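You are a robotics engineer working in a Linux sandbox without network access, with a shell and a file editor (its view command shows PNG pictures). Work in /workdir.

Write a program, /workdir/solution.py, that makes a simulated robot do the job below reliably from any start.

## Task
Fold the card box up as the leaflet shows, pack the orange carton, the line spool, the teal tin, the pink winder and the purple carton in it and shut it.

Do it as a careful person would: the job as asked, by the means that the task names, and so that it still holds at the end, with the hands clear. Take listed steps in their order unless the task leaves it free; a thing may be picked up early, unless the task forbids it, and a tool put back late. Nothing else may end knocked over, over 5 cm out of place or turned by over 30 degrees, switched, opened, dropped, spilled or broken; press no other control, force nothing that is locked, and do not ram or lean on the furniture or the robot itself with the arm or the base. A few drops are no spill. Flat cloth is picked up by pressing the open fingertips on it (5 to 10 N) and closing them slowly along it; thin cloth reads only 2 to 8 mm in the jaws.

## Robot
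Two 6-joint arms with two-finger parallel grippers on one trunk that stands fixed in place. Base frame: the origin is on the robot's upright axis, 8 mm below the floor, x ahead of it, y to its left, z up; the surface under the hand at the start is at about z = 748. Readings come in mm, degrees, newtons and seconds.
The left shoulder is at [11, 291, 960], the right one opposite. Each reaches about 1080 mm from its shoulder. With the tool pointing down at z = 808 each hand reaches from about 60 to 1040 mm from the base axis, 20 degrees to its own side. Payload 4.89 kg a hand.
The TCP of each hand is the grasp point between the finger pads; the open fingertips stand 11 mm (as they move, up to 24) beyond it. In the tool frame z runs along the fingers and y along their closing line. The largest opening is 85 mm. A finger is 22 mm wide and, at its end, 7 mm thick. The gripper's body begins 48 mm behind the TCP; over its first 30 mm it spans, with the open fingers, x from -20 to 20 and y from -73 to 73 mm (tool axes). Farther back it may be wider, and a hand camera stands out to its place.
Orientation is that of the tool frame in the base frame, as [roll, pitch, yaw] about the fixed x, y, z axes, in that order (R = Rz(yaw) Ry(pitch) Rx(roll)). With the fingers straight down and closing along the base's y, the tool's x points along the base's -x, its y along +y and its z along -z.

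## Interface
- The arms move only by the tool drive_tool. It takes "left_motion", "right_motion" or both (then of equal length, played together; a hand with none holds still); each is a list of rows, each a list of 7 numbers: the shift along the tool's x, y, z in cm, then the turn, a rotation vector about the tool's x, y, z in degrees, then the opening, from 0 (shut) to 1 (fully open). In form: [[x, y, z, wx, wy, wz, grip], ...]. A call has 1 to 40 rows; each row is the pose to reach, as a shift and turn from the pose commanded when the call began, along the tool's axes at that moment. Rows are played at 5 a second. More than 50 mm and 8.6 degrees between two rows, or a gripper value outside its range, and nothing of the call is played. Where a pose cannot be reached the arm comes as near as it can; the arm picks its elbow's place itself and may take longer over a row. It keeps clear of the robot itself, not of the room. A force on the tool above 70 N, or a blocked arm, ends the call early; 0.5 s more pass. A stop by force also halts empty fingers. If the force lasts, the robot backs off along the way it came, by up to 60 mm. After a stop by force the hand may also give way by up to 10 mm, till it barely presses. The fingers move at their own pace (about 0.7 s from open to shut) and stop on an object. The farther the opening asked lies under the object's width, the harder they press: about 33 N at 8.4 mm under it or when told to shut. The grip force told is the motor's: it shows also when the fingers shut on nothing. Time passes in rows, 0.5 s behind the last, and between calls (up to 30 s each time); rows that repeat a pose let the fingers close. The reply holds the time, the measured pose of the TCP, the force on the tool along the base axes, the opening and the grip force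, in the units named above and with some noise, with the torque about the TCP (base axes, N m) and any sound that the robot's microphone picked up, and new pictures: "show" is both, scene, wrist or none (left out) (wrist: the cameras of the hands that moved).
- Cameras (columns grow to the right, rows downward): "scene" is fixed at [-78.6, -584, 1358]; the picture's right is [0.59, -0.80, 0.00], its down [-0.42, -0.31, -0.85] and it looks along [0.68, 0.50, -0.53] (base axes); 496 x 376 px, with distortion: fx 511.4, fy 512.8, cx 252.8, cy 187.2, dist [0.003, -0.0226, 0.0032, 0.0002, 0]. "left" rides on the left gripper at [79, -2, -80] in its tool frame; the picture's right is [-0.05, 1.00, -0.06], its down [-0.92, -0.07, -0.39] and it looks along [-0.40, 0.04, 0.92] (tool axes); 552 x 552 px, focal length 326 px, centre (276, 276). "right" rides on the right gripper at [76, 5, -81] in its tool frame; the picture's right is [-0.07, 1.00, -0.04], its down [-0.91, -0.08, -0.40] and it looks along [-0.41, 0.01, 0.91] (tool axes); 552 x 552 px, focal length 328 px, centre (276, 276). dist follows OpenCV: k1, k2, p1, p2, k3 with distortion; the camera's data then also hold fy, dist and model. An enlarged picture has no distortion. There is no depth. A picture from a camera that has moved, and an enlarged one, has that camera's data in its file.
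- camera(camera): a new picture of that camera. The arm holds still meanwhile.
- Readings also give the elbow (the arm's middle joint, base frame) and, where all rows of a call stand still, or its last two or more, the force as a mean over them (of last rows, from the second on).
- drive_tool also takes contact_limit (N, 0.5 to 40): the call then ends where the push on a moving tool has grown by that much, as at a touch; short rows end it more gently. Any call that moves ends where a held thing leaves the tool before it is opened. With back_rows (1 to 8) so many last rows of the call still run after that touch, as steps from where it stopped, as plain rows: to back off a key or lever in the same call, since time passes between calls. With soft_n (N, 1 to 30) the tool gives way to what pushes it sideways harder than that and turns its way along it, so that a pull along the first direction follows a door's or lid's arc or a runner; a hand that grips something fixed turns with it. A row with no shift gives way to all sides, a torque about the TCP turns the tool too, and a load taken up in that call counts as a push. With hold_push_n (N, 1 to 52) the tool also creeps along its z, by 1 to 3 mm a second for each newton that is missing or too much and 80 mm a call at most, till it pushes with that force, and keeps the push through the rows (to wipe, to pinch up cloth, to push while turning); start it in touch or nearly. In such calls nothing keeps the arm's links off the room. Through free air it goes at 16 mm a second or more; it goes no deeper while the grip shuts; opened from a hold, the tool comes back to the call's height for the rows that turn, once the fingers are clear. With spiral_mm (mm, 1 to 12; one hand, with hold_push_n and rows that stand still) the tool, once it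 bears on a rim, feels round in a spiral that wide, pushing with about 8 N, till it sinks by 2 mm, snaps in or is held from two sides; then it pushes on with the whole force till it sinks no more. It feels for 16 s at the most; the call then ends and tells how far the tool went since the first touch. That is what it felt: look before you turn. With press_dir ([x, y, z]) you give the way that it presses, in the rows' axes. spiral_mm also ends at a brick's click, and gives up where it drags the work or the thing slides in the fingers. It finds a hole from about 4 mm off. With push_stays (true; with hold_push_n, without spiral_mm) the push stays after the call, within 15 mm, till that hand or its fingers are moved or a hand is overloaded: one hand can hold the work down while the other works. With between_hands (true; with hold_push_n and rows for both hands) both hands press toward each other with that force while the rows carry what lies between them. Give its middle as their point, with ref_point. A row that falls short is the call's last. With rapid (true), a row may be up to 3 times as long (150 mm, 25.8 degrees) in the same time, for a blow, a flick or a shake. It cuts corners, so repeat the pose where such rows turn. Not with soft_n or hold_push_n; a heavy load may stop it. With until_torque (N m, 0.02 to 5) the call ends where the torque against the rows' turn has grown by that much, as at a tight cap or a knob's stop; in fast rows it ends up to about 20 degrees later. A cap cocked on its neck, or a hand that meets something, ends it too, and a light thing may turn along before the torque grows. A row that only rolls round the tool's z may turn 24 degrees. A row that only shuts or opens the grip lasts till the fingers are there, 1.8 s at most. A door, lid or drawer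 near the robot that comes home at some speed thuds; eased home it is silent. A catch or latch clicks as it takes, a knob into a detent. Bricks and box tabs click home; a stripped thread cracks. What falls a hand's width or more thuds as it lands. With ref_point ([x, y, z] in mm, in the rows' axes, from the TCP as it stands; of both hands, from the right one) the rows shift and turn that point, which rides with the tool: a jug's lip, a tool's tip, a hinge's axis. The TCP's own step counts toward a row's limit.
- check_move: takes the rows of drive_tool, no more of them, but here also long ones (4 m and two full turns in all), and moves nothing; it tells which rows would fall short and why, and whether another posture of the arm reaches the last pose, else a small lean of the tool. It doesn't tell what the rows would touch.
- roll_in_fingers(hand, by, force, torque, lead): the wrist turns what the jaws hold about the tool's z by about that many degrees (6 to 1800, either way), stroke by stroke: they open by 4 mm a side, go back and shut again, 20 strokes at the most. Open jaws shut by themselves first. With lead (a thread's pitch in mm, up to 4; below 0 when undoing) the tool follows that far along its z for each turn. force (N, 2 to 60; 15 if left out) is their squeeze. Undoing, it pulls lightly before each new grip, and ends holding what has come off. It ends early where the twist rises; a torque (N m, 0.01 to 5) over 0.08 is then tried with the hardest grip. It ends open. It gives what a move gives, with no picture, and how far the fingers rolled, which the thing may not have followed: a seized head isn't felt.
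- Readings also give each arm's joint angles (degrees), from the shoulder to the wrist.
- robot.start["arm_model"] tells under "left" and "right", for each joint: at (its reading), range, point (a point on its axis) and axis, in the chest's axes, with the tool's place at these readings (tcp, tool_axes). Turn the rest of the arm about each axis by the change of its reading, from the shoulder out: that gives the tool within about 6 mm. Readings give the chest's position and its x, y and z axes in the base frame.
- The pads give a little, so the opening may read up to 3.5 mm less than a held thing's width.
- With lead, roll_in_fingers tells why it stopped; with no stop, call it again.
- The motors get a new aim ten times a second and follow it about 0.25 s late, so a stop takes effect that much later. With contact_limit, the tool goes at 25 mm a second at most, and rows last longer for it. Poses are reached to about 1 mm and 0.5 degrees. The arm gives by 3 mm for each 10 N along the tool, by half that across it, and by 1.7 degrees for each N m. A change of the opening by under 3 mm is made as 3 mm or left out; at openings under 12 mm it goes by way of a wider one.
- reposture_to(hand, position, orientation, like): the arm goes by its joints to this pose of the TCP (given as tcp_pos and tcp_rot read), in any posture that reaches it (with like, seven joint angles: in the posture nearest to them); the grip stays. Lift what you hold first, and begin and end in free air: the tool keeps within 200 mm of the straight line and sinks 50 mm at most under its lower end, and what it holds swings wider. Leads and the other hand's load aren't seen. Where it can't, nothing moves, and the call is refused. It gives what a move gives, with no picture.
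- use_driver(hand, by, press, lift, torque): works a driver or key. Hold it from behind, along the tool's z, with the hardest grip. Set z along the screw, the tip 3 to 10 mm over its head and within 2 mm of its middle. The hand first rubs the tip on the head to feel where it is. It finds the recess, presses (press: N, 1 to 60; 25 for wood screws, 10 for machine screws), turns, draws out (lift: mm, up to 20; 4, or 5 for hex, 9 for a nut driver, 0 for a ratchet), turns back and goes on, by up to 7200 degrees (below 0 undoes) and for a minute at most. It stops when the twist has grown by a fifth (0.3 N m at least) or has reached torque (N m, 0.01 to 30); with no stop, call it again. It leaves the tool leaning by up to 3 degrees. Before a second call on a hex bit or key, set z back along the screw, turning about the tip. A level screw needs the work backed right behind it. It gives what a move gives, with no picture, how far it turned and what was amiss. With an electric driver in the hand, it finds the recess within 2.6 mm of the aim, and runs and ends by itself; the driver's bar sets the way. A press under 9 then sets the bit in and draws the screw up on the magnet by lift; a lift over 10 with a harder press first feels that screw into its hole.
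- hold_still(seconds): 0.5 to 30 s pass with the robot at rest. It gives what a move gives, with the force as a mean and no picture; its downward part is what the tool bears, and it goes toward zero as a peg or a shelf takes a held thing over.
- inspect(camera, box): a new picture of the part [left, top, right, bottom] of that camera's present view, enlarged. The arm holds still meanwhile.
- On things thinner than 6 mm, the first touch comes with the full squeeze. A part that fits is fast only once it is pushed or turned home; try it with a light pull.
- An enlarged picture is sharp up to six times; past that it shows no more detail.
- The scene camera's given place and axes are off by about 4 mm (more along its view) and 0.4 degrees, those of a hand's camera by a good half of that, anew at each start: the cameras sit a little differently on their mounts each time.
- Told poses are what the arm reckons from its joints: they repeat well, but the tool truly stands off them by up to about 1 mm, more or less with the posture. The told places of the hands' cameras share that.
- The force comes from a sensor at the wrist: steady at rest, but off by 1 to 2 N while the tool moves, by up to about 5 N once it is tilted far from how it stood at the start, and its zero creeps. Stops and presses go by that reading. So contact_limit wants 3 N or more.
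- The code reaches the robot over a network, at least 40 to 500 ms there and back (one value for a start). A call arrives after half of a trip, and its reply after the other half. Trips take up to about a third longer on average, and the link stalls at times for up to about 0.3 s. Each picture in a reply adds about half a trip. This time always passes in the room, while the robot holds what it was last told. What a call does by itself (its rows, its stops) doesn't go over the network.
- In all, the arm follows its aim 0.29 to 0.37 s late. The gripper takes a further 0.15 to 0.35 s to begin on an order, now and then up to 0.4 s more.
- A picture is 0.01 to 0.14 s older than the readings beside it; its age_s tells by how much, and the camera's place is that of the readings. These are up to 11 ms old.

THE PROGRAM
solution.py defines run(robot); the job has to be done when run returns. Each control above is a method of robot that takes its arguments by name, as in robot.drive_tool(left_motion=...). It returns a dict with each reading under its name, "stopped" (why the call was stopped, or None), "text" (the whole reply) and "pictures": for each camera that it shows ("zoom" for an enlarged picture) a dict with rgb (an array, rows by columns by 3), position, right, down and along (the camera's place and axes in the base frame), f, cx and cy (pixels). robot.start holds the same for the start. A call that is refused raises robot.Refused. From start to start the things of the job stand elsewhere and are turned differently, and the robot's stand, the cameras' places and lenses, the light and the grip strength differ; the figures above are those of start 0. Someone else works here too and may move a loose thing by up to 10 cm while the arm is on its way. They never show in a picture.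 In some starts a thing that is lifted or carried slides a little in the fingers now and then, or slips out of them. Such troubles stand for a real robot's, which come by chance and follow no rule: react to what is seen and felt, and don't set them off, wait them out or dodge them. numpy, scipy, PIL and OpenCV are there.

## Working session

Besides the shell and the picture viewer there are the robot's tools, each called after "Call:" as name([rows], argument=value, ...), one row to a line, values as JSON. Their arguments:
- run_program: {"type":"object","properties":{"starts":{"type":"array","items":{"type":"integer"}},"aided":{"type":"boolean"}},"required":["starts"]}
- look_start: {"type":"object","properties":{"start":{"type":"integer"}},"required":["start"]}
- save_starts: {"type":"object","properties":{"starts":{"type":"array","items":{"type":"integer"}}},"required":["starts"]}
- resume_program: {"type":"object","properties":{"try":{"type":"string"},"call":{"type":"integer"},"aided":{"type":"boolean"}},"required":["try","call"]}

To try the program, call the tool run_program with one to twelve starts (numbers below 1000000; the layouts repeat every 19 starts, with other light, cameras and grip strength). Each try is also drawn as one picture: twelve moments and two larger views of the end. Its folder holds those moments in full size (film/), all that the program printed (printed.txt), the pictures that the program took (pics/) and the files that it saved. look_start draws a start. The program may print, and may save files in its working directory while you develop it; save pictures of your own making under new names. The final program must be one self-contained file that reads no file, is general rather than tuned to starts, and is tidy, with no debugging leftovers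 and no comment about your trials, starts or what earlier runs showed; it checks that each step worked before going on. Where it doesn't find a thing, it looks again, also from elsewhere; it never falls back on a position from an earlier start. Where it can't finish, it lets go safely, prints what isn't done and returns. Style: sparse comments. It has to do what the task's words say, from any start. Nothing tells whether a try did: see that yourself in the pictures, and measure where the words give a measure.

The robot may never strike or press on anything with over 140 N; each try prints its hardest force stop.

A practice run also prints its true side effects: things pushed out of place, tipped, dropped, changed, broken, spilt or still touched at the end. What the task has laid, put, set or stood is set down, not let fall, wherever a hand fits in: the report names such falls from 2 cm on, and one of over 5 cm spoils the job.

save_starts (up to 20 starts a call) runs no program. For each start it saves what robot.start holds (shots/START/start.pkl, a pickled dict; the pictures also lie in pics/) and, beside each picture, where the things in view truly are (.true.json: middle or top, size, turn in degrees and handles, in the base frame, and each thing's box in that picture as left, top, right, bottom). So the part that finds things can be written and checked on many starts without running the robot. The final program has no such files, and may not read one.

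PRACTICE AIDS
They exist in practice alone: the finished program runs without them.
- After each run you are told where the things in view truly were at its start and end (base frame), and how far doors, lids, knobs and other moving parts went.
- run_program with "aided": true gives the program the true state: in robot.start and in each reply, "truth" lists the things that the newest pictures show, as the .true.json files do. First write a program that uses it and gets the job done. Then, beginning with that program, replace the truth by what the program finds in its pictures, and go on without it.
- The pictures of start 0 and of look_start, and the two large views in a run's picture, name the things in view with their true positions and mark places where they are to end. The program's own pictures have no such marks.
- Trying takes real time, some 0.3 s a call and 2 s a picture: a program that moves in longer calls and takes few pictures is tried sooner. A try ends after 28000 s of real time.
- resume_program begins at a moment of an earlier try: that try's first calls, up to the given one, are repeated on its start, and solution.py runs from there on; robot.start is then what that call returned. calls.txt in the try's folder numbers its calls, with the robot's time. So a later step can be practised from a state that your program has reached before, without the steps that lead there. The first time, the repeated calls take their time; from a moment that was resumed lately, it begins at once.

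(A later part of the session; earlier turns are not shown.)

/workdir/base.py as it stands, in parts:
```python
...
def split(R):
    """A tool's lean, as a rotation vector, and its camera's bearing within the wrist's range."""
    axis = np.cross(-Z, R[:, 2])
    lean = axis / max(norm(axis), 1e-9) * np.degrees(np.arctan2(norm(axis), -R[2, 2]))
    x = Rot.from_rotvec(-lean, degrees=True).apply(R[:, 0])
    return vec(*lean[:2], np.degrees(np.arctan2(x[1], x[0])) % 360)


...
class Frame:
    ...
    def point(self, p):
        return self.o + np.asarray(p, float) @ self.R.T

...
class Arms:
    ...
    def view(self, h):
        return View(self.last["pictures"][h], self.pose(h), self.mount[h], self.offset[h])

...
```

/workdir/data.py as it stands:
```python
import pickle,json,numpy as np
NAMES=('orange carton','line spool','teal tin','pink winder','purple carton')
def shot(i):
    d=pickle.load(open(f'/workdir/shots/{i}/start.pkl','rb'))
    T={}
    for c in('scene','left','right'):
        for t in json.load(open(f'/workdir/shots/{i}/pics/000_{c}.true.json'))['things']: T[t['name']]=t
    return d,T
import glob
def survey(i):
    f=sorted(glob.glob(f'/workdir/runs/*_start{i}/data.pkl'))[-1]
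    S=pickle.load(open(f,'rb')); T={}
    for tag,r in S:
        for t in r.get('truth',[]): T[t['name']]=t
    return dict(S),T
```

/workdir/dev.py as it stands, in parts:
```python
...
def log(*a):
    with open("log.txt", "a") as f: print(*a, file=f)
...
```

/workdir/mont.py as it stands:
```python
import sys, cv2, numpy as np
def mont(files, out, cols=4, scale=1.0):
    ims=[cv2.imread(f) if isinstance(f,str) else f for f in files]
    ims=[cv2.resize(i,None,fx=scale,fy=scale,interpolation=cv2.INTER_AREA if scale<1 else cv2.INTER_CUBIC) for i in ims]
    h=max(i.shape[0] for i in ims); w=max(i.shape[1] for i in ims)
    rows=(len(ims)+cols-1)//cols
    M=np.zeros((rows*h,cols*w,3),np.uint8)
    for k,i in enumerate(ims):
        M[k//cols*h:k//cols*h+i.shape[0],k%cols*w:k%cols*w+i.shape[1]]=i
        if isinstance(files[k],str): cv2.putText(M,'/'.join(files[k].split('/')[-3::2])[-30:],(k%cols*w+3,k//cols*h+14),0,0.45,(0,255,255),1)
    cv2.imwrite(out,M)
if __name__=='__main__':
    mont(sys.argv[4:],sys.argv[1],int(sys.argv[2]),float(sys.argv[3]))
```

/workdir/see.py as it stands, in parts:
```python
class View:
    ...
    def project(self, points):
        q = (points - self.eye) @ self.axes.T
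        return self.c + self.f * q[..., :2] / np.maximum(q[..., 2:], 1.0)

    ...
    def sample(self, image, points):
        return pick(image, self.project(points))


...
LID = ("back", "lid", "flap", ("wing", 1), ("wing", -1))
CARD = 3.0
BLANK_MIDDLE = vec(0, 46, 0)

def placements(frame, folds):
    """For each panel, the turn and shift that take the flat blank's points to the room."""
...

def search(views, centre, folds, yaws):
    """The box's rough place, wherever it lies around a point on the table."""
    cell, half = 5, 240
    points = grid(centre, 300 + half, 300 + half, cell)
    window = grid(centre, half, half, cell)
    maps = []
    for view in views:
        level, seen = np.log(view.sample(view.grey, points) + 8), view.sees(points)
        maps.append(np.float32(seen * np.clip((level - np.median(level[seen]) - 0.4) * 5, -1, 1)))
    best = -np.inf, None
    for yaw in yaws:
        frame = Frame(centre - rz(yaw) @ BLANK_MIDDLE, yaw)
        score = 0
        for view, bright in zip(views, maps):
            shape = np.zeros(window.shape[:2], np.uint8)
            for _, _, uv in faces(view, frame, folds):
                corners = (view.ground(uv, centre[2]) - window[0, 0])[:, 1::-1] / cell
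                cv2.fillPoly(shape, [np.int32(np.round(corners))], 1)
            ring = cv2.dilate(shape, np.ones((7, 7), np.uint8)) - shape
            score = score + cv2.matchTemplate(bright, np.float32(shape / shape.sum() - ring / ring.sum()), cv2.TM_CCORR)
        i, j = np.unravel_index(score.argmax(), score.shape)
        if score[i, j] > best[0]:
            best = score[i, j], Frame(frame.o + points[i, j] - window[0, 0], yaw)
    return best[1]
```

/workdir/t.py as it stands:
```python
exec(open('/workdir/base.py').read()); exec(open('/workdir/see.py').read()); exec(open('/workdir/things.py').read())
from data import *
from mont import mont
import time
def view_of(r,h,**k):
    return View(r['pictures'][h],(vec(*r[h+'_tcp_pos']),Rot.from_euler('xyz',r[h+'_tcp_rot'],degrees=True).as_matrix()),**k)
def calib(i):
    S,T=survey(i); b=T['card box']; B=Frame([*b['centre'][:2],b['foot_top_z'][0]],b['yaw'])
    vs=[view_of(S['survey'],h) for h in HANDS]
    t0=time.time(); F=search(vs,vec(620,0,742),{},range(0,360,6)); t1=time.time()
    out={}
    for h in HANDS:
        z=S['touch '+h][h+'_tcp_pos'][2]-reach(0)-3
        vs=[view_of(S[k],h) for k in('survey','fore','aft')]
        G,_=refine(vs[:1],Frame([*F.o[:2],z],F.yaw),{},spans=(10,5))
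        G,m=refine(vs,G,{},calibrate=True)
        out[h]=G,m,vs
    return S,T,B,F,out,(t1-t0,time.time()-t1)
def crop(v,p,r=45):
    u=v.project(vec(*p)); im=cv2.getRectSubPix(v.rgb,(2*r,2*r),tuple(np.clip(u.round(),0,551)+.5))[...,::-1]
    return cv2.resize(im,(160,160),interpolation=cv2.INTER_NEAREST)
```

```bash
cd /workdir; sed -n 14,30p runs/035_start5/log.txt | cut -c1-150; for s in 3 7; do echo; grep "fit\|== \|centre" runs/035_start$s/log.txt | cut -c1-110; done; grep "grasp\|set_down" runs/035_start3/log.txt | head -12 | cut -c1-100
```

```text
   ! stopped in row 27 (right hand): touch
   centre 733,-42,730 blank 733,-37,730 offset -1.8248863398184767e-05 ['teal tin', 'line spool', 'orange carton', 'purple carton', 'pink winder']
== step 1 raise the first side call 11
12 t54 travel<look<look_down R[38.0,61.0,202.3] F[-0,-0,-0] w84.9/0 |  box[-1,-1,2] -0.4 tilt0
   fit True like 0.99/1.00 at 689,-49,730 285 back 0 err -0.6,-1.8,-0.3
13 t59 travel<rest<approach R[264.8,-68.0,169.8] F[0,-0,0] w0.0/16
14 t62 travel<look<approach L[-97.8,239.3,74.7] F[0,-0,0] w85.2/0 |  box[-1,-2,2] -0.3 tilt0
15 t64 grasp<set_aside L[-96.4,244.6,30.6] F[0,-1,1] w65.1/0
16 t66 lower<grasp<set_aside L[-96.3,244.5,7.5] F[1,-1,0] w65.1/0
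17 t68 grasp<set_aside L[-96.4,244.6,6.9] F[0,-0,-0] w41.2/0
18 t70 grasp<set_aside L[-96.5,244.7,7.3] F[0,-1,0] w37.2/0
19 t72 carry<grasp<set_aside L[-97.5,244.7,53.8] F[0,-0,0] w37.2/0
   MISSED 19 set_aside ('purple carton', 228) nothing is in the fingers
20 t74 retreat L[-97.5,244.7,54.6] F[0,-0,0] w45.3/0
21 t76 retreat L[-97.0,244.6,148.0] F[0,-1,-0] w45.3/0
22 t78 travel<look<approach L[-97.6,239.6,75.2] F[0,-1,0] w85.2/0 |  box[-1,-2,2] -0.3 tilt0
   MISSED 22 set_aside ('purple carton', 228) no hand reaches the purple carton

== step 0 find the blank call 0
   centre 614,-69,741 blank 579,-69,741 offset -0.19998175105320115 ['line spool', 'purple carton', 'teal tin'
== step 1 raise the first side call 10
   fit True like 1.00/1.00 at 577,-114,741 -3 back 0 err -0.4,-0.9,-0.3
   fit True like 0.99/1.00 at 577,-114,741 -3 back 0 err -0.4,-1.0,-0.3
   fit True like 0.99/0.93 at 582,-113,741 -3 back 0 err 0.0,-0.5,-0.5
== step 2 raise the second side call 48
   fit True like 1.00/0.96 at 582,-113,741 -3 back 0 err -0.1,-0.5,-0.4
   fit True like 1.00/0.81 at 570,-69,741 -90 back 0 err 0.1,-0.7,-0.4
   fit True like 0.99/0.81 at 571,-68,741 -89 back 0 err 0.2,-0.6,0.4
== step 3 turn two ears in call 72
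   fit True like 0.99/0.80 at 571,-68,741 -89 back 0 err 0.3,-0.7,0.4
   fit False like 0.10/0.08 at 571,-68,741 -89 back 0 err -0.6,17.3,9.4
   fit True like 0.99/0.71 at 589,-67,741 280 back 0 err -0.0,-0.8,0.1
== step 4 turn the other ears in call 94
   fit True like 1.00/0.70 at 589,-67,741 280 back 0 err -0.2,-1.2,0.2
   fit True like 0.99/0.70 at 589,-67,741 280 back 0 err 0.1,-0.9,0.2
   fit False like 0.07/0.08 at 589,-67,741 280 back 0 err 1.0,16.2,-8.8
   fit True like 0.99/0.78 at 606,-66,741 271 back 0 err -0.5,-0.9,-0.3
== step 5 roll the front wall call 126
   fit True like 1.00/0.79 at 606,-65,741 271 back 0 err -0.4,-1.1,-0.2
   fit True like 0.99/0.76 at 606,-65,741 271 back 0 err -0.5,-0.9,-0.2
   fit True like 1.00/0.81 at 607,-115,741 350 back 0 err -0.7,-1.0,0.2
   fit False like 0.00/0.03 at 607,-114,741 350 back 0 err -0.1,56.9,0.2
   fit True like 0.99/0.41 at 617,-57,741 350 back 0 err -0.1,-0.8,0.3
   fit True like 0.98/0.49 at 607,-115,741 350 back 0 err 0.1,-0.8,-0.1
   fit True like 1.00/0.76 at 608,-112,741 350 back 0 err -0.1,-0.8,-0.4
== step 6 raise the back wall call 225
   fit True like 1.00/0.71 at 608,-112,741 350 back 0 err 0.0,-1.1,-0.5
   fit True like 1.00/0.73 at 682,-125,741 405 back 0 err -0.4,-0.5,-0.1

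== step 0 find the blank call 0
   centre 762,4,736 blank 832,49,736 offset 1.0000729957316707 ['line spool', 'teal tin', 'purple carton', 'pi
== step 1 raise the first side call 11
   fit True like 0.99/1.00 at 791,29,736 297 back 0 err -0.8,-0.7,0.1
   fit True like 0.99/0.99 at 791,28,736 297 back 0 err -0.9,-0.6,0.1
   fit True like 1.00/0.92 at 796,27,736 297 back 0 err -0.6,-1.6,0.2
== step 2 raise the second side call 71
   fit True like 1.00/0.93 at 795,27,736 297 back 0 err -0.8,-0.5,0.1
   fit True like 1.00/0.80 at 717,5,736 270 back 0 err 0.7,-2.1,0.2
   fit True like 1.00/0.82 at 718,5,736 270 back 0 err -1.1,-0.6,-0.0
== step 3 turn two ears in call 95
   fit True like 1.00/0.82 at 717,5,736 270 back 0 err -0.7,-0.3,-0.0
   fit False like 0.05/0.08 at 717,5,736 270 back 0 err -1.7,18.7,9.0
   fit True like 1.00/0.74 at 736,6,736 279 back 0 err -0.7,-0.2,-0.5
== step 4 turn the other ears in call 117
   fit True like 1.00/0.74 at 737,6,736 279 back 0 err -0.9,-0.5,-0.4
   fit True like 1.00/0.82 at 738,6,736 279 back 0 err -0.2,-2.1,-0.3
== step 5 roll the front wall call 135
   fit True like 1.00/0.84 at 737,6,736 279 back 0 err -0.6,-1.0,-0.4
   fit True like 1.00/0.78 at 756,-41,736 350 back 0 err -0.3,-1.4,-0.1
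   fit False like 0.03/0.06 at 756,-40,736 350 back 0 err 0.2,59.2,-0.1
   fit True like 0.99/0.37 at 765,18,736 350 back 0 err 0.6,-0.2,0.1
   fit True like 0.98/0.36 at 765,18,736 350 back 0 err 0.7,-0.3,0.1
   fit True like 0.99/0.61 at 755,-41,736 350 back 0 err -0.5,-1.1,0.1
   fit True like 0.99/0.52 at 757,-27,736 350 back 0 err 0.9,0.1,0.0
== step 6 raise the back wall call 225
   fit True like 1.00/0.50 at 757,-27,736 350 back 0 err 1.0,-0.2,0.1
   fit True like 0.99/0.61 at 786,-53,736 405 back 0 err 0.6,-0.9,0.1
14 t50 grasp<set_aside R[196.3,-77.3,30.0] F[-0,-0,0] w65.1/0
15 t52 lower<grasp<set_aside R[195.7,-77.3,6.8] F[-0,-0,-0] w65.1/0
16 t54 grasp<set_aside R[195.4,-77.5,7.5] F[0,-0,-0] w44.4/7
17 t56 grasp<set_aside R[195.3,-77.5,7.6] F[0,0,0] w44.0/17
18 t57 carry<grasp<set_aside R[195.5,-77.5,54.1] F[-0,-0,-1] w44.0/17
20 t60 set_down<set_aside R[242.4,-118.5,34.5] F[0,-0,-0] w44.0/18
21 t63 set_down<set_aside R[242.6,-118.6,7.7] F[-1,-0,4] w44.0/18
22 t64 set_down<set_aside R[242.7,-118.6,8.7] F[0,-0,-0] w50.0/0
23 t66 set_down<set_aside R[242.4,-118.6,60.7] F[-0,-0,-0] w50.0/0
25 t70 grasp<set_aside R[203.1,30.7,29.6] F[-0,-0,-0] w59.2/0
26 t72 lower<grasp<set_aside R[203.3,30.8,6.9] F[0,0,-1] w59.2/0
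27 t74 grasp<set_aside R[203.4,30.7,7.1] F[-0,0,-1] w38.9/19
```

```bash
cd /workdir && cat > cl <<'EOF'
#!/bin/bash
# cl run first last
awk -v a=$2 -v b=$3 '/^[0-9]/{n=$1} n>=a&&n<=b' /workdir/runs/$1/log.txt | sed -E 's/ t[0-9]+ / /; s/<[a-z_<]+//; s/ (LBE|RBE|LS|RS)=(8[3-9]|90)//g; s/ tilt0//; s/ w0.[0-9]\/[0-9]+//g; s/ w-0.[0-9]\/[0-9]+//g' | cut -c1-${4:-170}
EOF
chmod +x cl; ./cl 035_start3 157 185; echo; ./cl 035_start7 146 172; grep -A1 "^278" runs/035_start3/log.txt | cut -c1-330;  grep -A1 "^279" runs/035_start7/log.txt | cut -c1-330
```

```text
157 let_go L[-92.1,15.1,73.3] F[1,1,-1] w30.0/0
158 travel L[50.8,25.2,202.7] F[-1,0,-0] w85.1/0 | LBE=81 RBE=80 RFE=56 RS=92 box[-0,-2,1] 0.0
   fit True like 1.00/0.81 at 607,-115,741 350 back 0 err -0.7,-1.0,0.2
159 travel L[0.0,19.9,50.0] F[-0,2,-1] w50.3/0
160 lower L[0.1,19.8,15.8] F[-1,2,-2] w50.3/0
161 hold L[0.9,20.0,7.7] F[-6,2,37] w53.6/10
162 travel l[1.1,20.1,7.7] F[-6,2,37] w53.6/10 R[0.4,-159.2,50.2] F[0,0,-0]
163 prise l[1.2,20.1,7.7] F[-6,2,37] w53.6/10 R[-0.0,-159.6,6.5] F[-0,-0,0]
164 prise l[1.3,20.3,7.6] F[-5,3,36] w53.6/10 R[0.4,-151.5,0.4] F[-1,-16,2]
165 prise l[1.2,21.1,7.7] F[-4,5,36] w54.0/11 R[0.9,-135.2,32.9] F[-1,-12,8]
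166 prise l[1.3,21.1,7.7] F[-5,5,37] w54.0/11 R[-0.1,-158.9,37.1] F[0,1,0]
167 roll_front l[1.3,20.0,7.7] F[-5,4,37] w54.0/11 R[0.3,-156.8,3.4] F[-0,-1,0] | IW=10 LBE=81 RBE=80 RFE=56 RS=91 WT=5 box[0,-1,1] 0.2
168 roll_front l[1.3,19.9,7.7] F[-4,4,36] w53.6/11 R[0.1,-37.5,52.1] F[-4,-6,17] | FW=93 IW=42 LBE=81 LFE=100 RBE=80 RFE=99 RS=72 WT=25 box[0,-1,1] 0.2
169 roll_front l[1.4,19.9,7.7] F[-5,5,37] w54.0/11 R[0.1,-124.0,75.3] F[1,-1,0] | FW=45 IW=18 LBE=81 LS=74 RBE=80 RFE=71 RS=74 WT=10 box[0,-1,1] 0.2
170 roll_front l[1.4,19.8,7.7] F[-5,4,36] w54.0/10 R[0.2,-60.8,44.1] F[0,-6,7] | FW=94 IW=20 LBE=81 LFE=107 RBE=80 RFE=106 RS=73 WT=16 box[1,-1,1] 0.2
171 roll_front l[1.2,19.8,7.7] F[-4,4,36] w53.6/11 R[0.9,-57.2,41.3] F[-2,-4,27] | FW=98 IW=24 LBE=81 LFE=126 RBE=80 RFE=127 RS=72 WT=25 box[1,-1,1] 0.2
172 release L[-0.5,22.5,40.2] F[-1,2,-2] w74.7/0 r[1.7,-57.7,38.1] F[2,-6,14]
173 roll_front L[-0.3,-24.8,76.5] F[-1,2,-1] | FW=57 IW=18 LBE=81 LFE=77 LS=74 RBE=80 RFE=78 RS=75 WT=9 box[0,34,1] 0.2
174 roll_front L[-0.1,-12.4,26.3] F[-1,1,-1] | FW=57 IW=18 LFE=77 LS=74 RBE=80 RFE=78 RS=75 WT=9 box[-0,35,1] 0.2
175 roll_front L[0.3,-23.7,12.2] F[-3,7,5] | FW=56 IW=18 LFE=77 LS=74 RBE=80 RFE=77 RS=75 WT=9 box[0,34,1] 0.2
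176 roll_front L[1.6,-34.9,14.2] F[-0,17,6] r[1.2,-60.9,31.8] F[-0,-12,6] | FW=76 IW=18 LFE=84 LS=74 RBE=80 RFE=85 RS=75 WT=9 box[2,18,1] 0.2
177 roll_front L[1.7,-43.2,13.8] F[-0,23,5] r[1.2,-62.4,33.4] F[-1,-16,9] | FW=93 IW=11 LFE=104 LS=74 RBE=80 RFE=105 RS=75 WT=5 box[1,4,1] 0.2
178 roll_front L[2.0,-46.8,13.3] F[-0,29,4] r[1.6,-64.6,33.4] F[-1,-22,9] | FW=97 IW=7 LFE=125 LS=73 RBE=80 RFE=129 RS=74 WT=2 box[1,-1,1] 0.2
179 roll_front L[1.9,-51.0,12.2] F[-0,32,3] r[1.9,-65.9,32.6] F[-0,-27,8] | FW=104 LFE=149 LS=69 RBE=80 RFE=149 RS=69 WT=-1 box[1,-7,1] 0.2
180 roll_front L[2.0,-51.7,6.3] F[1,20,6] r[1.9,-64.5,32.2] F[1,-21,6] | FW=107 IW=-2 LFE=151 LS=65 RBE=80 RFE=151 RS=65 WT=-3 box[1,-7,1] 0.2
181 roll_front L[-0.4,-8.4,46.1] F[-1,1,-2] r[1.2,-58.2,32.8] F[-0,-4,8] | FW=102 IW=6 LBE=81 LFE=130 LS=64 RBE=80 RFE=130 WT=3 box[1,2,1] 0.2
182 travel L[-90.3,314.5,170.1] F[0,-0,-1] r[1.3,-58.3,32.9] F[0,-4,8]
183 roll_front R[-0.0,-56.7,55.3] F[0,0,-0] | FW=61 IW=7 LBE=81 LFE=84 LS=75 RBE=80 RFE=85 RS=75 WT=4 box[-0,46,1] 0.2
184 roll_front R[-0.4,-56.5,30.9] F[-0,0,1] | FW=52 IW=8 LBE=81 LFE=84 LS=75 RBE=80 RFE=85 RS=75 WT=4 box[-0,57,1] 0.2
   MISSED 184 roll_front () the front wall is not rolled
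185 retreat R[-0.4,-56.5,30.7] F[0,0,0] w8.1/0

146 travel L[0.8,19.4,49.7] F[2,1,0] w50.2/0
147 lower L[-0.7,19.5,15.8] F[1,1,0] w50.2/0
148 hold L[0.5,19.7,8.0] F[-4,1,35] w52.4/10
149 travel l[0.6,19.7,8.1] F[-4,1,35] w52.4/9 R[0.3,-159.1,50.0] F[-0,-1,1]
150 prise l[0.7,19.7,8.1] F[-3,0,35] w52.4/10 R[-0.2,-160.2,5.7] F[-0,-1,1]
151 prise l[0.9,20.0,8.0] F[-3,2,34] w52.1/9 R[0.1,-152.1,0.3] F[-2,-18,6]
152 prise l[1.4,21.0,7.8] F[-2,4,34] w52.1/9 R[0.8,-135.9,32.1] F[-1,-11,6]
153 prise l[1.5,21.0,7.8] F[-2,4,35] w52.1/9 R[-0.7,-160.5,36.6] F[-1,-0,0]
154 roll_front l[1.5,20.6,7.9] F[-2,4,34] w52.1/9 R[-0.2,-157.4,2.4] F[-1,-1,2] | IW=11 LBE=82 LFE=82 RBE=82 WT=8 box[0,0,2] -0.1
155 roll_front l[1.6,20.6,7.9] F[-1,3,34] w52.1/8 R[-0.0,-38.4,52.1] F[-4,-7,17] | FW=92 IW=41 LBE=82 LFE=116 RBE=82 RFE=98 WT=28 box[0,0,2] -0.1
156 roll_front l[1.7,20.5,7.9] F[-2,4,35] w52.1/9 R[-0.4,-124.2,74.6] F[-1,-0,1] | FW=46 IW=18 LBE=82 LFE=83 RBE=82 RS=74 WT=12 box[0,0,2] -0.1
157 roll_front l[1.7,20.6,7.8] F[-1,3,34] w52.1/9 R[0.2,-62.7,43.1] F[-1,-9,7] | FW=92 IW=19 LBE=82 LFE=120 RBE=82 RFE=96 WT=22 box[0,0,2] -0.1
158 roll_front l[1.6,20.5,7.9] F[-0,3,33] w52.1/9 R[0.5,-56.8,41.0] F[-4,-3,27] | FW=99 IW=22 LBE=82 LFE=134 RBE=82 RFE=131 RS=73 WT=27 box[0,0,2] -0.1
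159 release L[-0.4,22.5,39.7] F[2,1,-0] w74.9/0
160 roll_front L[-0.8,-24.5,76.8] F[1,1,0] | FW=55 IW=18 LFE=82 LS=75 RBE=82 RFE=77 RS=75 WT=11 box[1,34,2] -0.1
161 roll_front L[-0.2,-12.7,26.6] F[1,1,0] | FW=55 IW=18 LFE=82 LS=75 RBE=82 RFE=77 RS=75 WT=11 box[0,35,2] -0.1
162 roll_front L[0.3,-23.5,11.7] F[0,6,4] | FW=54 IW=18 LFE=82 LS=75 RBE=82 RFE=77 RS=75 WT=11 box[2,34,2] -0.1
163 roll_front L[1.1,-33.3,13.9] F[1,18,7] r[1.5,-62.5,30.6] F[-1,-13,6] | FW=69 IW=18 LFE=82 LS=75 RBE=82 RFE=82 RS=75 WT=11 box[1,21,2] 0.9
164 roll_front L[1.3,-41.8,14.7] F[1,22,6] r[1.9,-62.9,33.8] F[-2,-15,13] | FW=91 IW=12 LFE=93 LS=75 RBE=82 RFE=93 RS=75 WT=7 box[1,6,2] 0.9
165 roll_front L[2.2,-44.9,14.6] F[-0,28,7] r[2.4,-65.0,33.8] F[-1,-20,13] | FW=94 IW=10 LFE=106 LS=75 RBE=82 RFE=106 RS=75 WT=5 box[1,2,2] 0.9
166 roll_front L[2.1,-49.8,13.5] F[3,32,4] r[2.5,-66.8,33.1] F[-2,-25,13] | FW=102 IW=3 LFE=147 LS=72 RBE=82 RFE=149 RS=72 WT=-1 box[2,-5,2] 0.9
167 roll_front L[2.0,-51.0,6.8] F[1,19,7] r[2.5,-65.1,32.7] F[-0,-19,11] | FW=105 IW=2 LFE=150 LS=67 RBE=82 RFE=150 RS=67 WT=-5 box[2,-5,2] 0.9
168 roll_front L[-0.4,-8.5,46.4] F[1,1,-0] r[1.2,-58.7,32.9] F[-1,-4,11] | FW=103 IW=10 LBE=81 LFE=136 LS=65 RBE=82 RFE=136 WT=1 box[1,2,2] -0.1
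169 travel L[-89.8,313.9,170.4] F[0,-0,0] r[1.2,-58.8,32.9] F[-1,-4,11]
170 roll_front R[-0.5,-57.3,52.9] F[-0,-1,1] | FW=60 IW=12 LBE=81 LFE=86 LS=75 RBE=82 RFE=85 RS=75 WT=2 box[-1,46,2] -0.1
171 roll_front R[-0.4,-57.6,30.5] F[-0,-1,1] | FW=49 IW=12 LBE=81 LFE=86 LS=75 RBE=82 RFE=85 RS=75 WT=2 box[0,59,2] -0.1
   MISSED 171 roll_front () the front wall is not rolled
172 retreat R[-0.3,-57.6,30.3] F[-0,-1,1] w8.0/0
278 t768 raise_back L[91.4,19.6,19.9] F[1,-2,3] w3.0/24
   ! left hand out of reach, approached as far as the arm can: row 6 (row 6: joint 3 at its end (1 is at the shoulder); short by 5.0 mm and 4.0 degrees)
279 t888 raise_back L[91.7,21.6,27.1] F[0,-1,4] w2.7/26
   ! left hand out of reach, approached as far as the arm can: row 4 (row 4: joint 3 at its end (1 is at the shoulder); short by 4.0 mm and 3.0 degrees)
```

```bash
cd /workdir && ./cl 035_start7 96 114 140; ./cl 035_start7 123 134 140
```

```text
96 travel R[48.3,42.6,202.7] F[0,-1,0] w84.7/0 | LBE=-37 RBE=-37 RFE=-37 RS=93 box[-1,-1,2] -0.0
   fit True like 1.00/0.82 at 717,5,736 270 back 0 err -0.7,-0.3,-0.0
97 travel R[281.9,5.2,170.1] F[0,0,1]
98 travel L[-35.2,0.5,48.9] F[-0,2,1] w30.0/0
99 lower L[-35.3,-0.2,13.5] F[-0,1,0] w30.0/0
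100 hold L[-35.5,0.7,6.0] F[-2,-6,38] w31.9/8
101 travel l[-35.4,0.9,6.0] F[-4,-6,38] w31.9/8 R[131.7,83.2,49.8] F[0,-0,1]
102 turn_ears l[-35.4,0.9,6.0] F[-4,-6,38] w31.9/8 R[131.5,85.8,8.9] F[0,-0,1]
103 turn_ears l[-35.3,1.1,6.0] F[-3,-5,38] w31.5/8 R[66.5,34.4,5.5] F[-1,0,1]
104 turn_ears l[-35.3,1.2,6.0] F[-3,-5,38] w31.5/8 R[68.4,81.7,54.9] F[1,-0,0]
105 travel l[-35.3,1.1,6.1] F[-2,-3,38] w31.5/7 R[132.1,-84.7,49.4] F[0,-0,1]
106 turn_ears l[-35.3,1.2,6.1] F[-2,-4,38] w31.5/6 R[132.0,-84.8,9.3] F[1,-0,2]
107 turn_ears l[-34.8,6.9,5.7] F[-0,8,33] w31.9/7 R[66.2,-33.4,6.4] F[0,-1,0]
108 turn_ears l[-34.9,6.9,5.7] F[1,8,33] w31.9/8 R[68.3,-81.1,55.0] F[1,-0,-0]
109 turn_ears l[-34.8,6.9,5.6] F[-0,7,33] w31.9/7 R[124.2,0.7,26.1] F[1,-0,1]
110 turn_ears l[-34.9,6.8,5.7] F[-0,7,33] w31.9/8 R[107.1,0.4,25.9] F[12,-1,0]
111 turn_ears l[-34.9,6.8,5.7] F[-0,8,33] w31.9/8 R[127.4,1.0,60.3] F[0,-0,0]
112 release L[-36.1,-0.5,50.6] F[-0,2,-0] w55.1/0
113 travel L[-279.7,3.6,169.8] F[0,0,1]
114 travel R[48.4,44.0,202.4] F[1,-1,1] w84.7/0 | LBE=-37 RBE=82 RFE=55 RS=92 box[-2,19,2] 9.0
   fit False like 0.05/0.08 at 717,5,736 270 back 0 err -1.7,18.7,9.0
123 turn_ears L[-131.4,84.9,9.0] F[-0,0,1] r[35.2,1.1,6.3] F[0,-8,38] w31.2/7
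124 turn_ears L[-65.9,34.1,5.7] F[1,0,-0] r[35.2,1.2,6.3] F[-0,-8,38] w31.2/6
125 turn_ears L[-68.4,81.5,55.2] F[0,-0,-0] r[35.2,1.2,6.3] F[-0,-7,38] w31.2/6
126 travel L[-131.8,-84.8,50.0] F[-1,0,0] r[35.2,1.3,6.3] F[-0,-7,38] w31.2/7
127 turn_ears L[-132.3,-85.3,9.2] F[0,-0,0] r[35.2,1.3,6.3] F[-0,-7,38] w31.2/6
128 turn_ears L[-66.3,-34.4,5.6] F[1,-0,0] r[35.3,1.5,6.3] F[0,-6,38] w31.2/6
129 turn_ears L[-68.6,-81.3,55.0] F[-0,0,0] r[35.3,1.5,6.3] F[0,-6,38] w31.2/6
130 turn_ears L[-124.9,0.0,26.2] F[1,0,0] r[35.2,1.7,6.4] F[1,-8,38] w31.2/7
131 turn_ears L[-103.7,-0.6,25.6] F[-2,1,0] r[35.2,1.8,6.4] F[-0,-7,38] w31.2/6
132 turn_ears L[-127.4,0.1,60.1] F[-0,-0,0] r[35.2,1.9,6.4] F[0,-7,38] w31.2/7
133 release R[36.6,0.1,51.2] F[-0,-1,1] w53.6/0
134 travel R[276.4,-60.1,170.2] F[0,-0,1]
```

```bash
cd /workdir && python3 mont.py v/a.png 3 0.8 runs/035_start7/pics/{096_r,117_r,135_r,156_r,174_*r}*.png runs/035_start3/pics/225_r*.png
```

```text
[ WARN:0@0.016] global loadsave.cpp:275 findDecoder imread_('runs/035_start7/pics/096_r*.png'): can't open/read file: check file path/integrity
[ WARN:0@0.016] global loadsave.cpp:275 findDecoder imread_('runs/035_start7/pics/117_r*.png'): can't open/read file: check file path/integrity
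[ WARN:0@0.016] global loadsave.cpp:275 findDecoder imread_('runs/035_start7/pics/135_r*.png'): can't open/read file: check file path/integrity
[ WARN:0@0.016] global loadsave.cpp:275 findDecoder imread_('runs/035_start7/pics/156_r*.png'): can't open/read file: check file path/integrity
[ WARN:0@0.016] global loadsave.cpp:275 findDecoder imread_('runs/035_start7/pics/174_*r*.png'): can't open/read file: check file path/integrity
Traceback (most recent call last):
  File "/workdir/mont.py", line 13, in <module>
    mont(sys.argv[4:],sys.argv[1],int(sys.argv[2]),float(sys.argv[3]))
    ~~~~^^^^^^^^^^^^^^^^^^^^^^^^^^^^^^^^^^^^^^^^^^^^^^^^^^^^^^^^^^^^^^
  File "/workdir/mont.py", line 4, in mont
    ims=[cv2.resize(i,None,fx=scale,fy=scale,interpolation=cv2.INTER_AREA if scale<1 else cv2.INTER_CUBIC) for i in ims]
         ~~~~~~~~~~^^^^^^^^^^^^^^^^^^^^^^^^^^^^^^^^^^^^^^^^^^^^^^^^^^^^^^^^^^^^^^^^^^^^^^^^^^^^^^^^^^^^^^^
cv2.error: OpenCV(4.12.0) /io/opencv/modules/imgproc/src/resize.cpp:4208: error: (-215:Assertion failed) !ssize.empty() in function 'resize'
```

View /workdir/v/a.png

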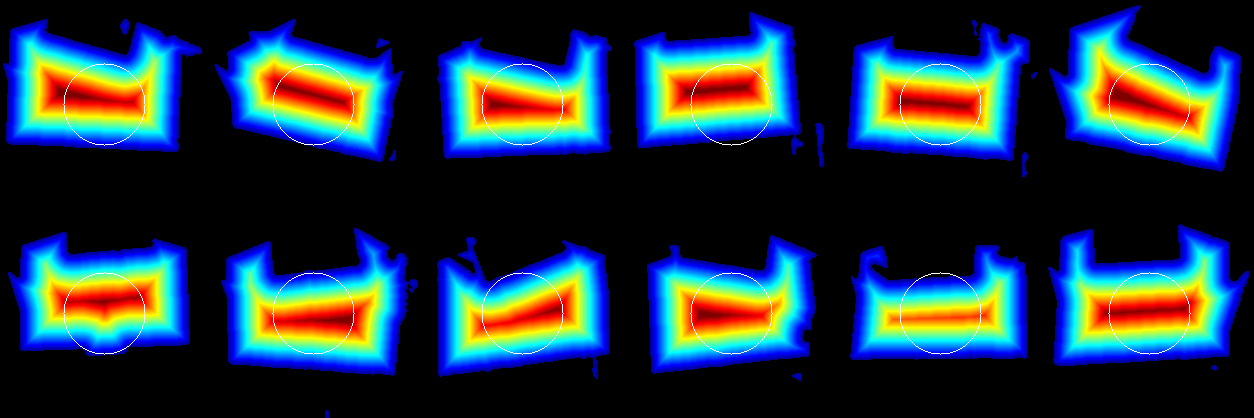

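```bash
cd /workdir && cat > vw.py <<'EOF'
from t import *
import glob,sys
def load(run):
    out=[]
    for d in pickle.load(open(f'/workdir/runs/{run}/views.pkl','rb')):
        h=list(d['last']['pictures'])[0]
        d['view']=view_of(d['last'],h,mount=d['mount'],offset=d['offset']); d['B']=Frame(*d['box']); d['run']=run
        out.append(d)
    return out
def cut(d,p=(0,30,0),r=150,s=1.3):
    v=d['view']; u=v.project(d['B'].point(p)); im=cv2.getRectSubPix(v.rgb,(2*r,2*r),tuple(np.clip(u.round(),0,551)+.5))[...,::-1]
    im=cv2.resize(im,None,fx=s,fy=s,interpolation=cv2.INTER_CUBIC); cv2.putText(im,'%s %d'%(d['run'],d['call']),(3,14),0,.45,(0,255,255),1)
    return im
if __name__=='__main__':
    ims=[]
    for a in sys.argv[1:]:
        run,cs=a.split(':'); D=load(run)
        for c in cs.split(','): ims.append(cut(min(D,key=lambda d:abs(d['call']-int(c))),r=190,s=1))
    mont(ims,'v/a.png',min(3,len(ims)),1)
EOF
python3 vw.py 035_start7:96,117,135,225 035_start3:126,225; ls runs/035_start7/pics | sed -n 30,40p | tr '\n' ' '; sed -n 95,97p runs/035_start7/calls.txt
```

```text
022_right.png 035_right.json 035_right.png 037_right.json 037_right.png 051_left.json 051_left.png 066_right.json 066_right.png 078_right.json 078_right.png 95 299.0 s drive_tool
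96 301.2 s drive_tool
97 306.8 s drive_tool
```

View /workdir/v/a.png

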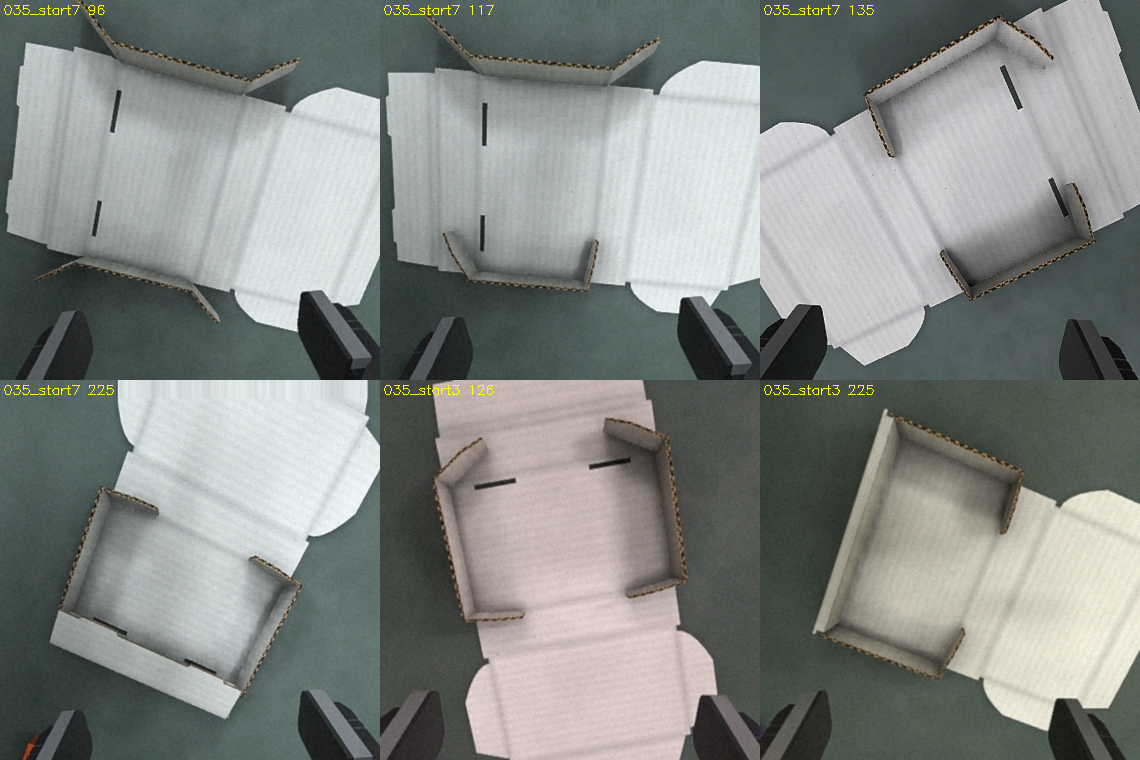

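```bash
cd /workdir && python3 - <<'EOF'
s=open('/workdir/see.py').read()
s=s.replace("CARD = 3.0\n",'''CUT_EDGES = {"side": ((129.5, -50), (129.5, 50)), "back ear": ((127.5, 64), (125.5, 90)),
             "front ear": ((127.5, -64), (125.5, -94)), "wing": ((117, 135), (117, 186)), "flap": ((-66, 234), (66, 234))}
CARD = 3.0
''')
s=s.replace("def search(",'''def fold_angle(view, frame, folds, name):
    """A raised panel's angle, told by its brown cut edge; 0 where none shows."""
    kind, s = name if isinstance(name, tuple) else (name, 1)
    edge = np.c_[np.linspace(*CUT_EDGES[kind], 40) * (s, 1), np.full(40, CARD / 2)]
    brown = np.float32(np.log(cv2.GaussianBlur(np.float32(view.rgb), (0, 0), 1) + 10) @ [1, 0, -1])
    angles = np.arange(-70, 140) if "ear" in kind else np.arange(25, 140)
    lines = np.array([edge @ R.T + o for R, o in (placements(frame, {**folds, name: a})[name] for a in angles)])
    merit = np.median(view.sample(brown - cv2.GaussianBlur(brown, (0, 0), 4), lines), axis=1)
    return angles[merit.argmax()] if merit.max() > 0.03 else 0, merit.max()


def search(''')
open('/workdir/see.py','w').write(s)
EOF
cat > fa.py <<'EOF'
from vw import *
TN={"side":"%s side","back ear":"%s back ear","front ear":"%s front ear","wing":"%s lid wing"}
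def tname(n): return "card box "+({"flap":"lid flap","back":"back wall","lid":"lid"}[n] if isinstance(n,str) else TN[n[0]]%("right" if n[1]>0 else "left"))
if __name__=='__main__':
  for run in sys.argv[1:]:
    for d in load(run)[::2]:
        if not d['ok']: continue
        f=dict(d['folds']); s='%d'%d['call']; seen={t['name']:t for t in d['last']['truth']}
        for n in [(k,s) for k in ("side","back ear","front ear") for s in (1,-1)]:
            a,m=fold_angle(d['view'],d['B'],f,n); f[n]=a
            t=seen.get(tname(n))
            s+=' | %4d %4s %.2f'%(a,'%d'%t['now'] if t else '?',m)
        print(s)
EOF
python3 fa.py 035_start7 035_start3
```

```text
13 |    0    0 0.02 |    0    0 0.03 |    0    0 0.03 |    0    0 0.03 |    0    0 0.02 |    0    ? 0.03
71 |    0    ? 0.03 |   93   93 0.21 |    0    0 0.03 |  -40  -37 0.22 |    0    0 0.00 |  -36  -37 0.25
81 |    0    0 0.03 |   91   89 0.21 |    0    0 0.03 |  -41  -37 0.20 |    0    ? 0.02 |  -37  -37 0.23
96 |   93   93 0.15 |   90   89 0.18 |  -39  -37 0.15 |  -39  -37 0.18 |  -37  -37 0.19 |  -36    ? 0.19
117 |   93   92 0.16 |   90   89 0.19 |   85   82 0.12 |  -39  -37 0.17 |   54   55 0.09 |  -36    ? 0.20
135 |   93   92 0.23 |   93   92 0.22 |   86   82 0.18 |   86   82 0.17 |   52    ? 0.20 |   80   82 0.16
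145 |   93   92 0.21 |   89   89 0.23 |   85   82 0.17 |   86   82 0.18 |   52    ? 0.18 |   79    ? 0.19
177 |   75   75 0.13 |   76    ? 0.14 |   85   82 0.16 |   85    ? 0.17 |   83   85 0.11 |   84   86 0.11
198 |   76   75 0.19 |   89   89 0.21 |   85   82 0.20 |   85   81 0.18 |   81   85 0.21 |   84    ? 0.21
227 |   89   88 0.15 |   92   92 0.17 |   85   82 0.15 |   85   81 0.15 |  104   86 0.05 |  103   88 0.03
12 |    0    0 0.02 |    0    0 0.02 |    0    0 0.02 |    0    0 0.02 |    0    ? 0.02 |    0    ? 0.02
48 |    0    0 0.01 |   93   92 0.17 |    0    0 0.02 |  -38    ? 0.18 |    0    0 0.01 |  -36  -36 0.18
58 |    0    0 0.02 |   90   89 0.17 |    0    0 0.02 |  -38  -36 0.16 |    0    0 0.02 |  -35    ? 0.19
73 |   93   93 0.19 |   90   89 0.17 |  -41  -39 0.18 |  -39  -36 0.17 |  -38    ? 0.20 |  -36  -36 0.19
94 |   93   92 0.19 |   90   89 0.17 |   84   80 0.13 |  -38  -36 0.16 |   54   56 0.16 |  -36  -36 0.20
106 |   93   92 0.20 |   90   89 0.17 |   84   80 0.14 |  -38  -36 0.17 |   54    ? 0.16 |  -36  -36 0.20
126 |   92   92 0.17 |   93   92 0.18 |   84   80 0.13 |   86   81 0.13 |   55   56 0.14 |   58    ? 0.13
150 |   93   92 0.20 |   93   92 0.18 |   84   80 0.13 |   85   81 0.11 |   54    ? 0.16 |   58   59 0.13
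197 |   76   75 0.14 |   89    ? 0.20 |   83   80 0.14 |   85   81 0.15 |   85   85 0.15 |   85    ? 0.16
226 |   89   88 0.17 |   91    ? 0.19 |   84   80 0.14 |   85   81 0.15 |    0   89 0.02 |    0    ? 0.01
```

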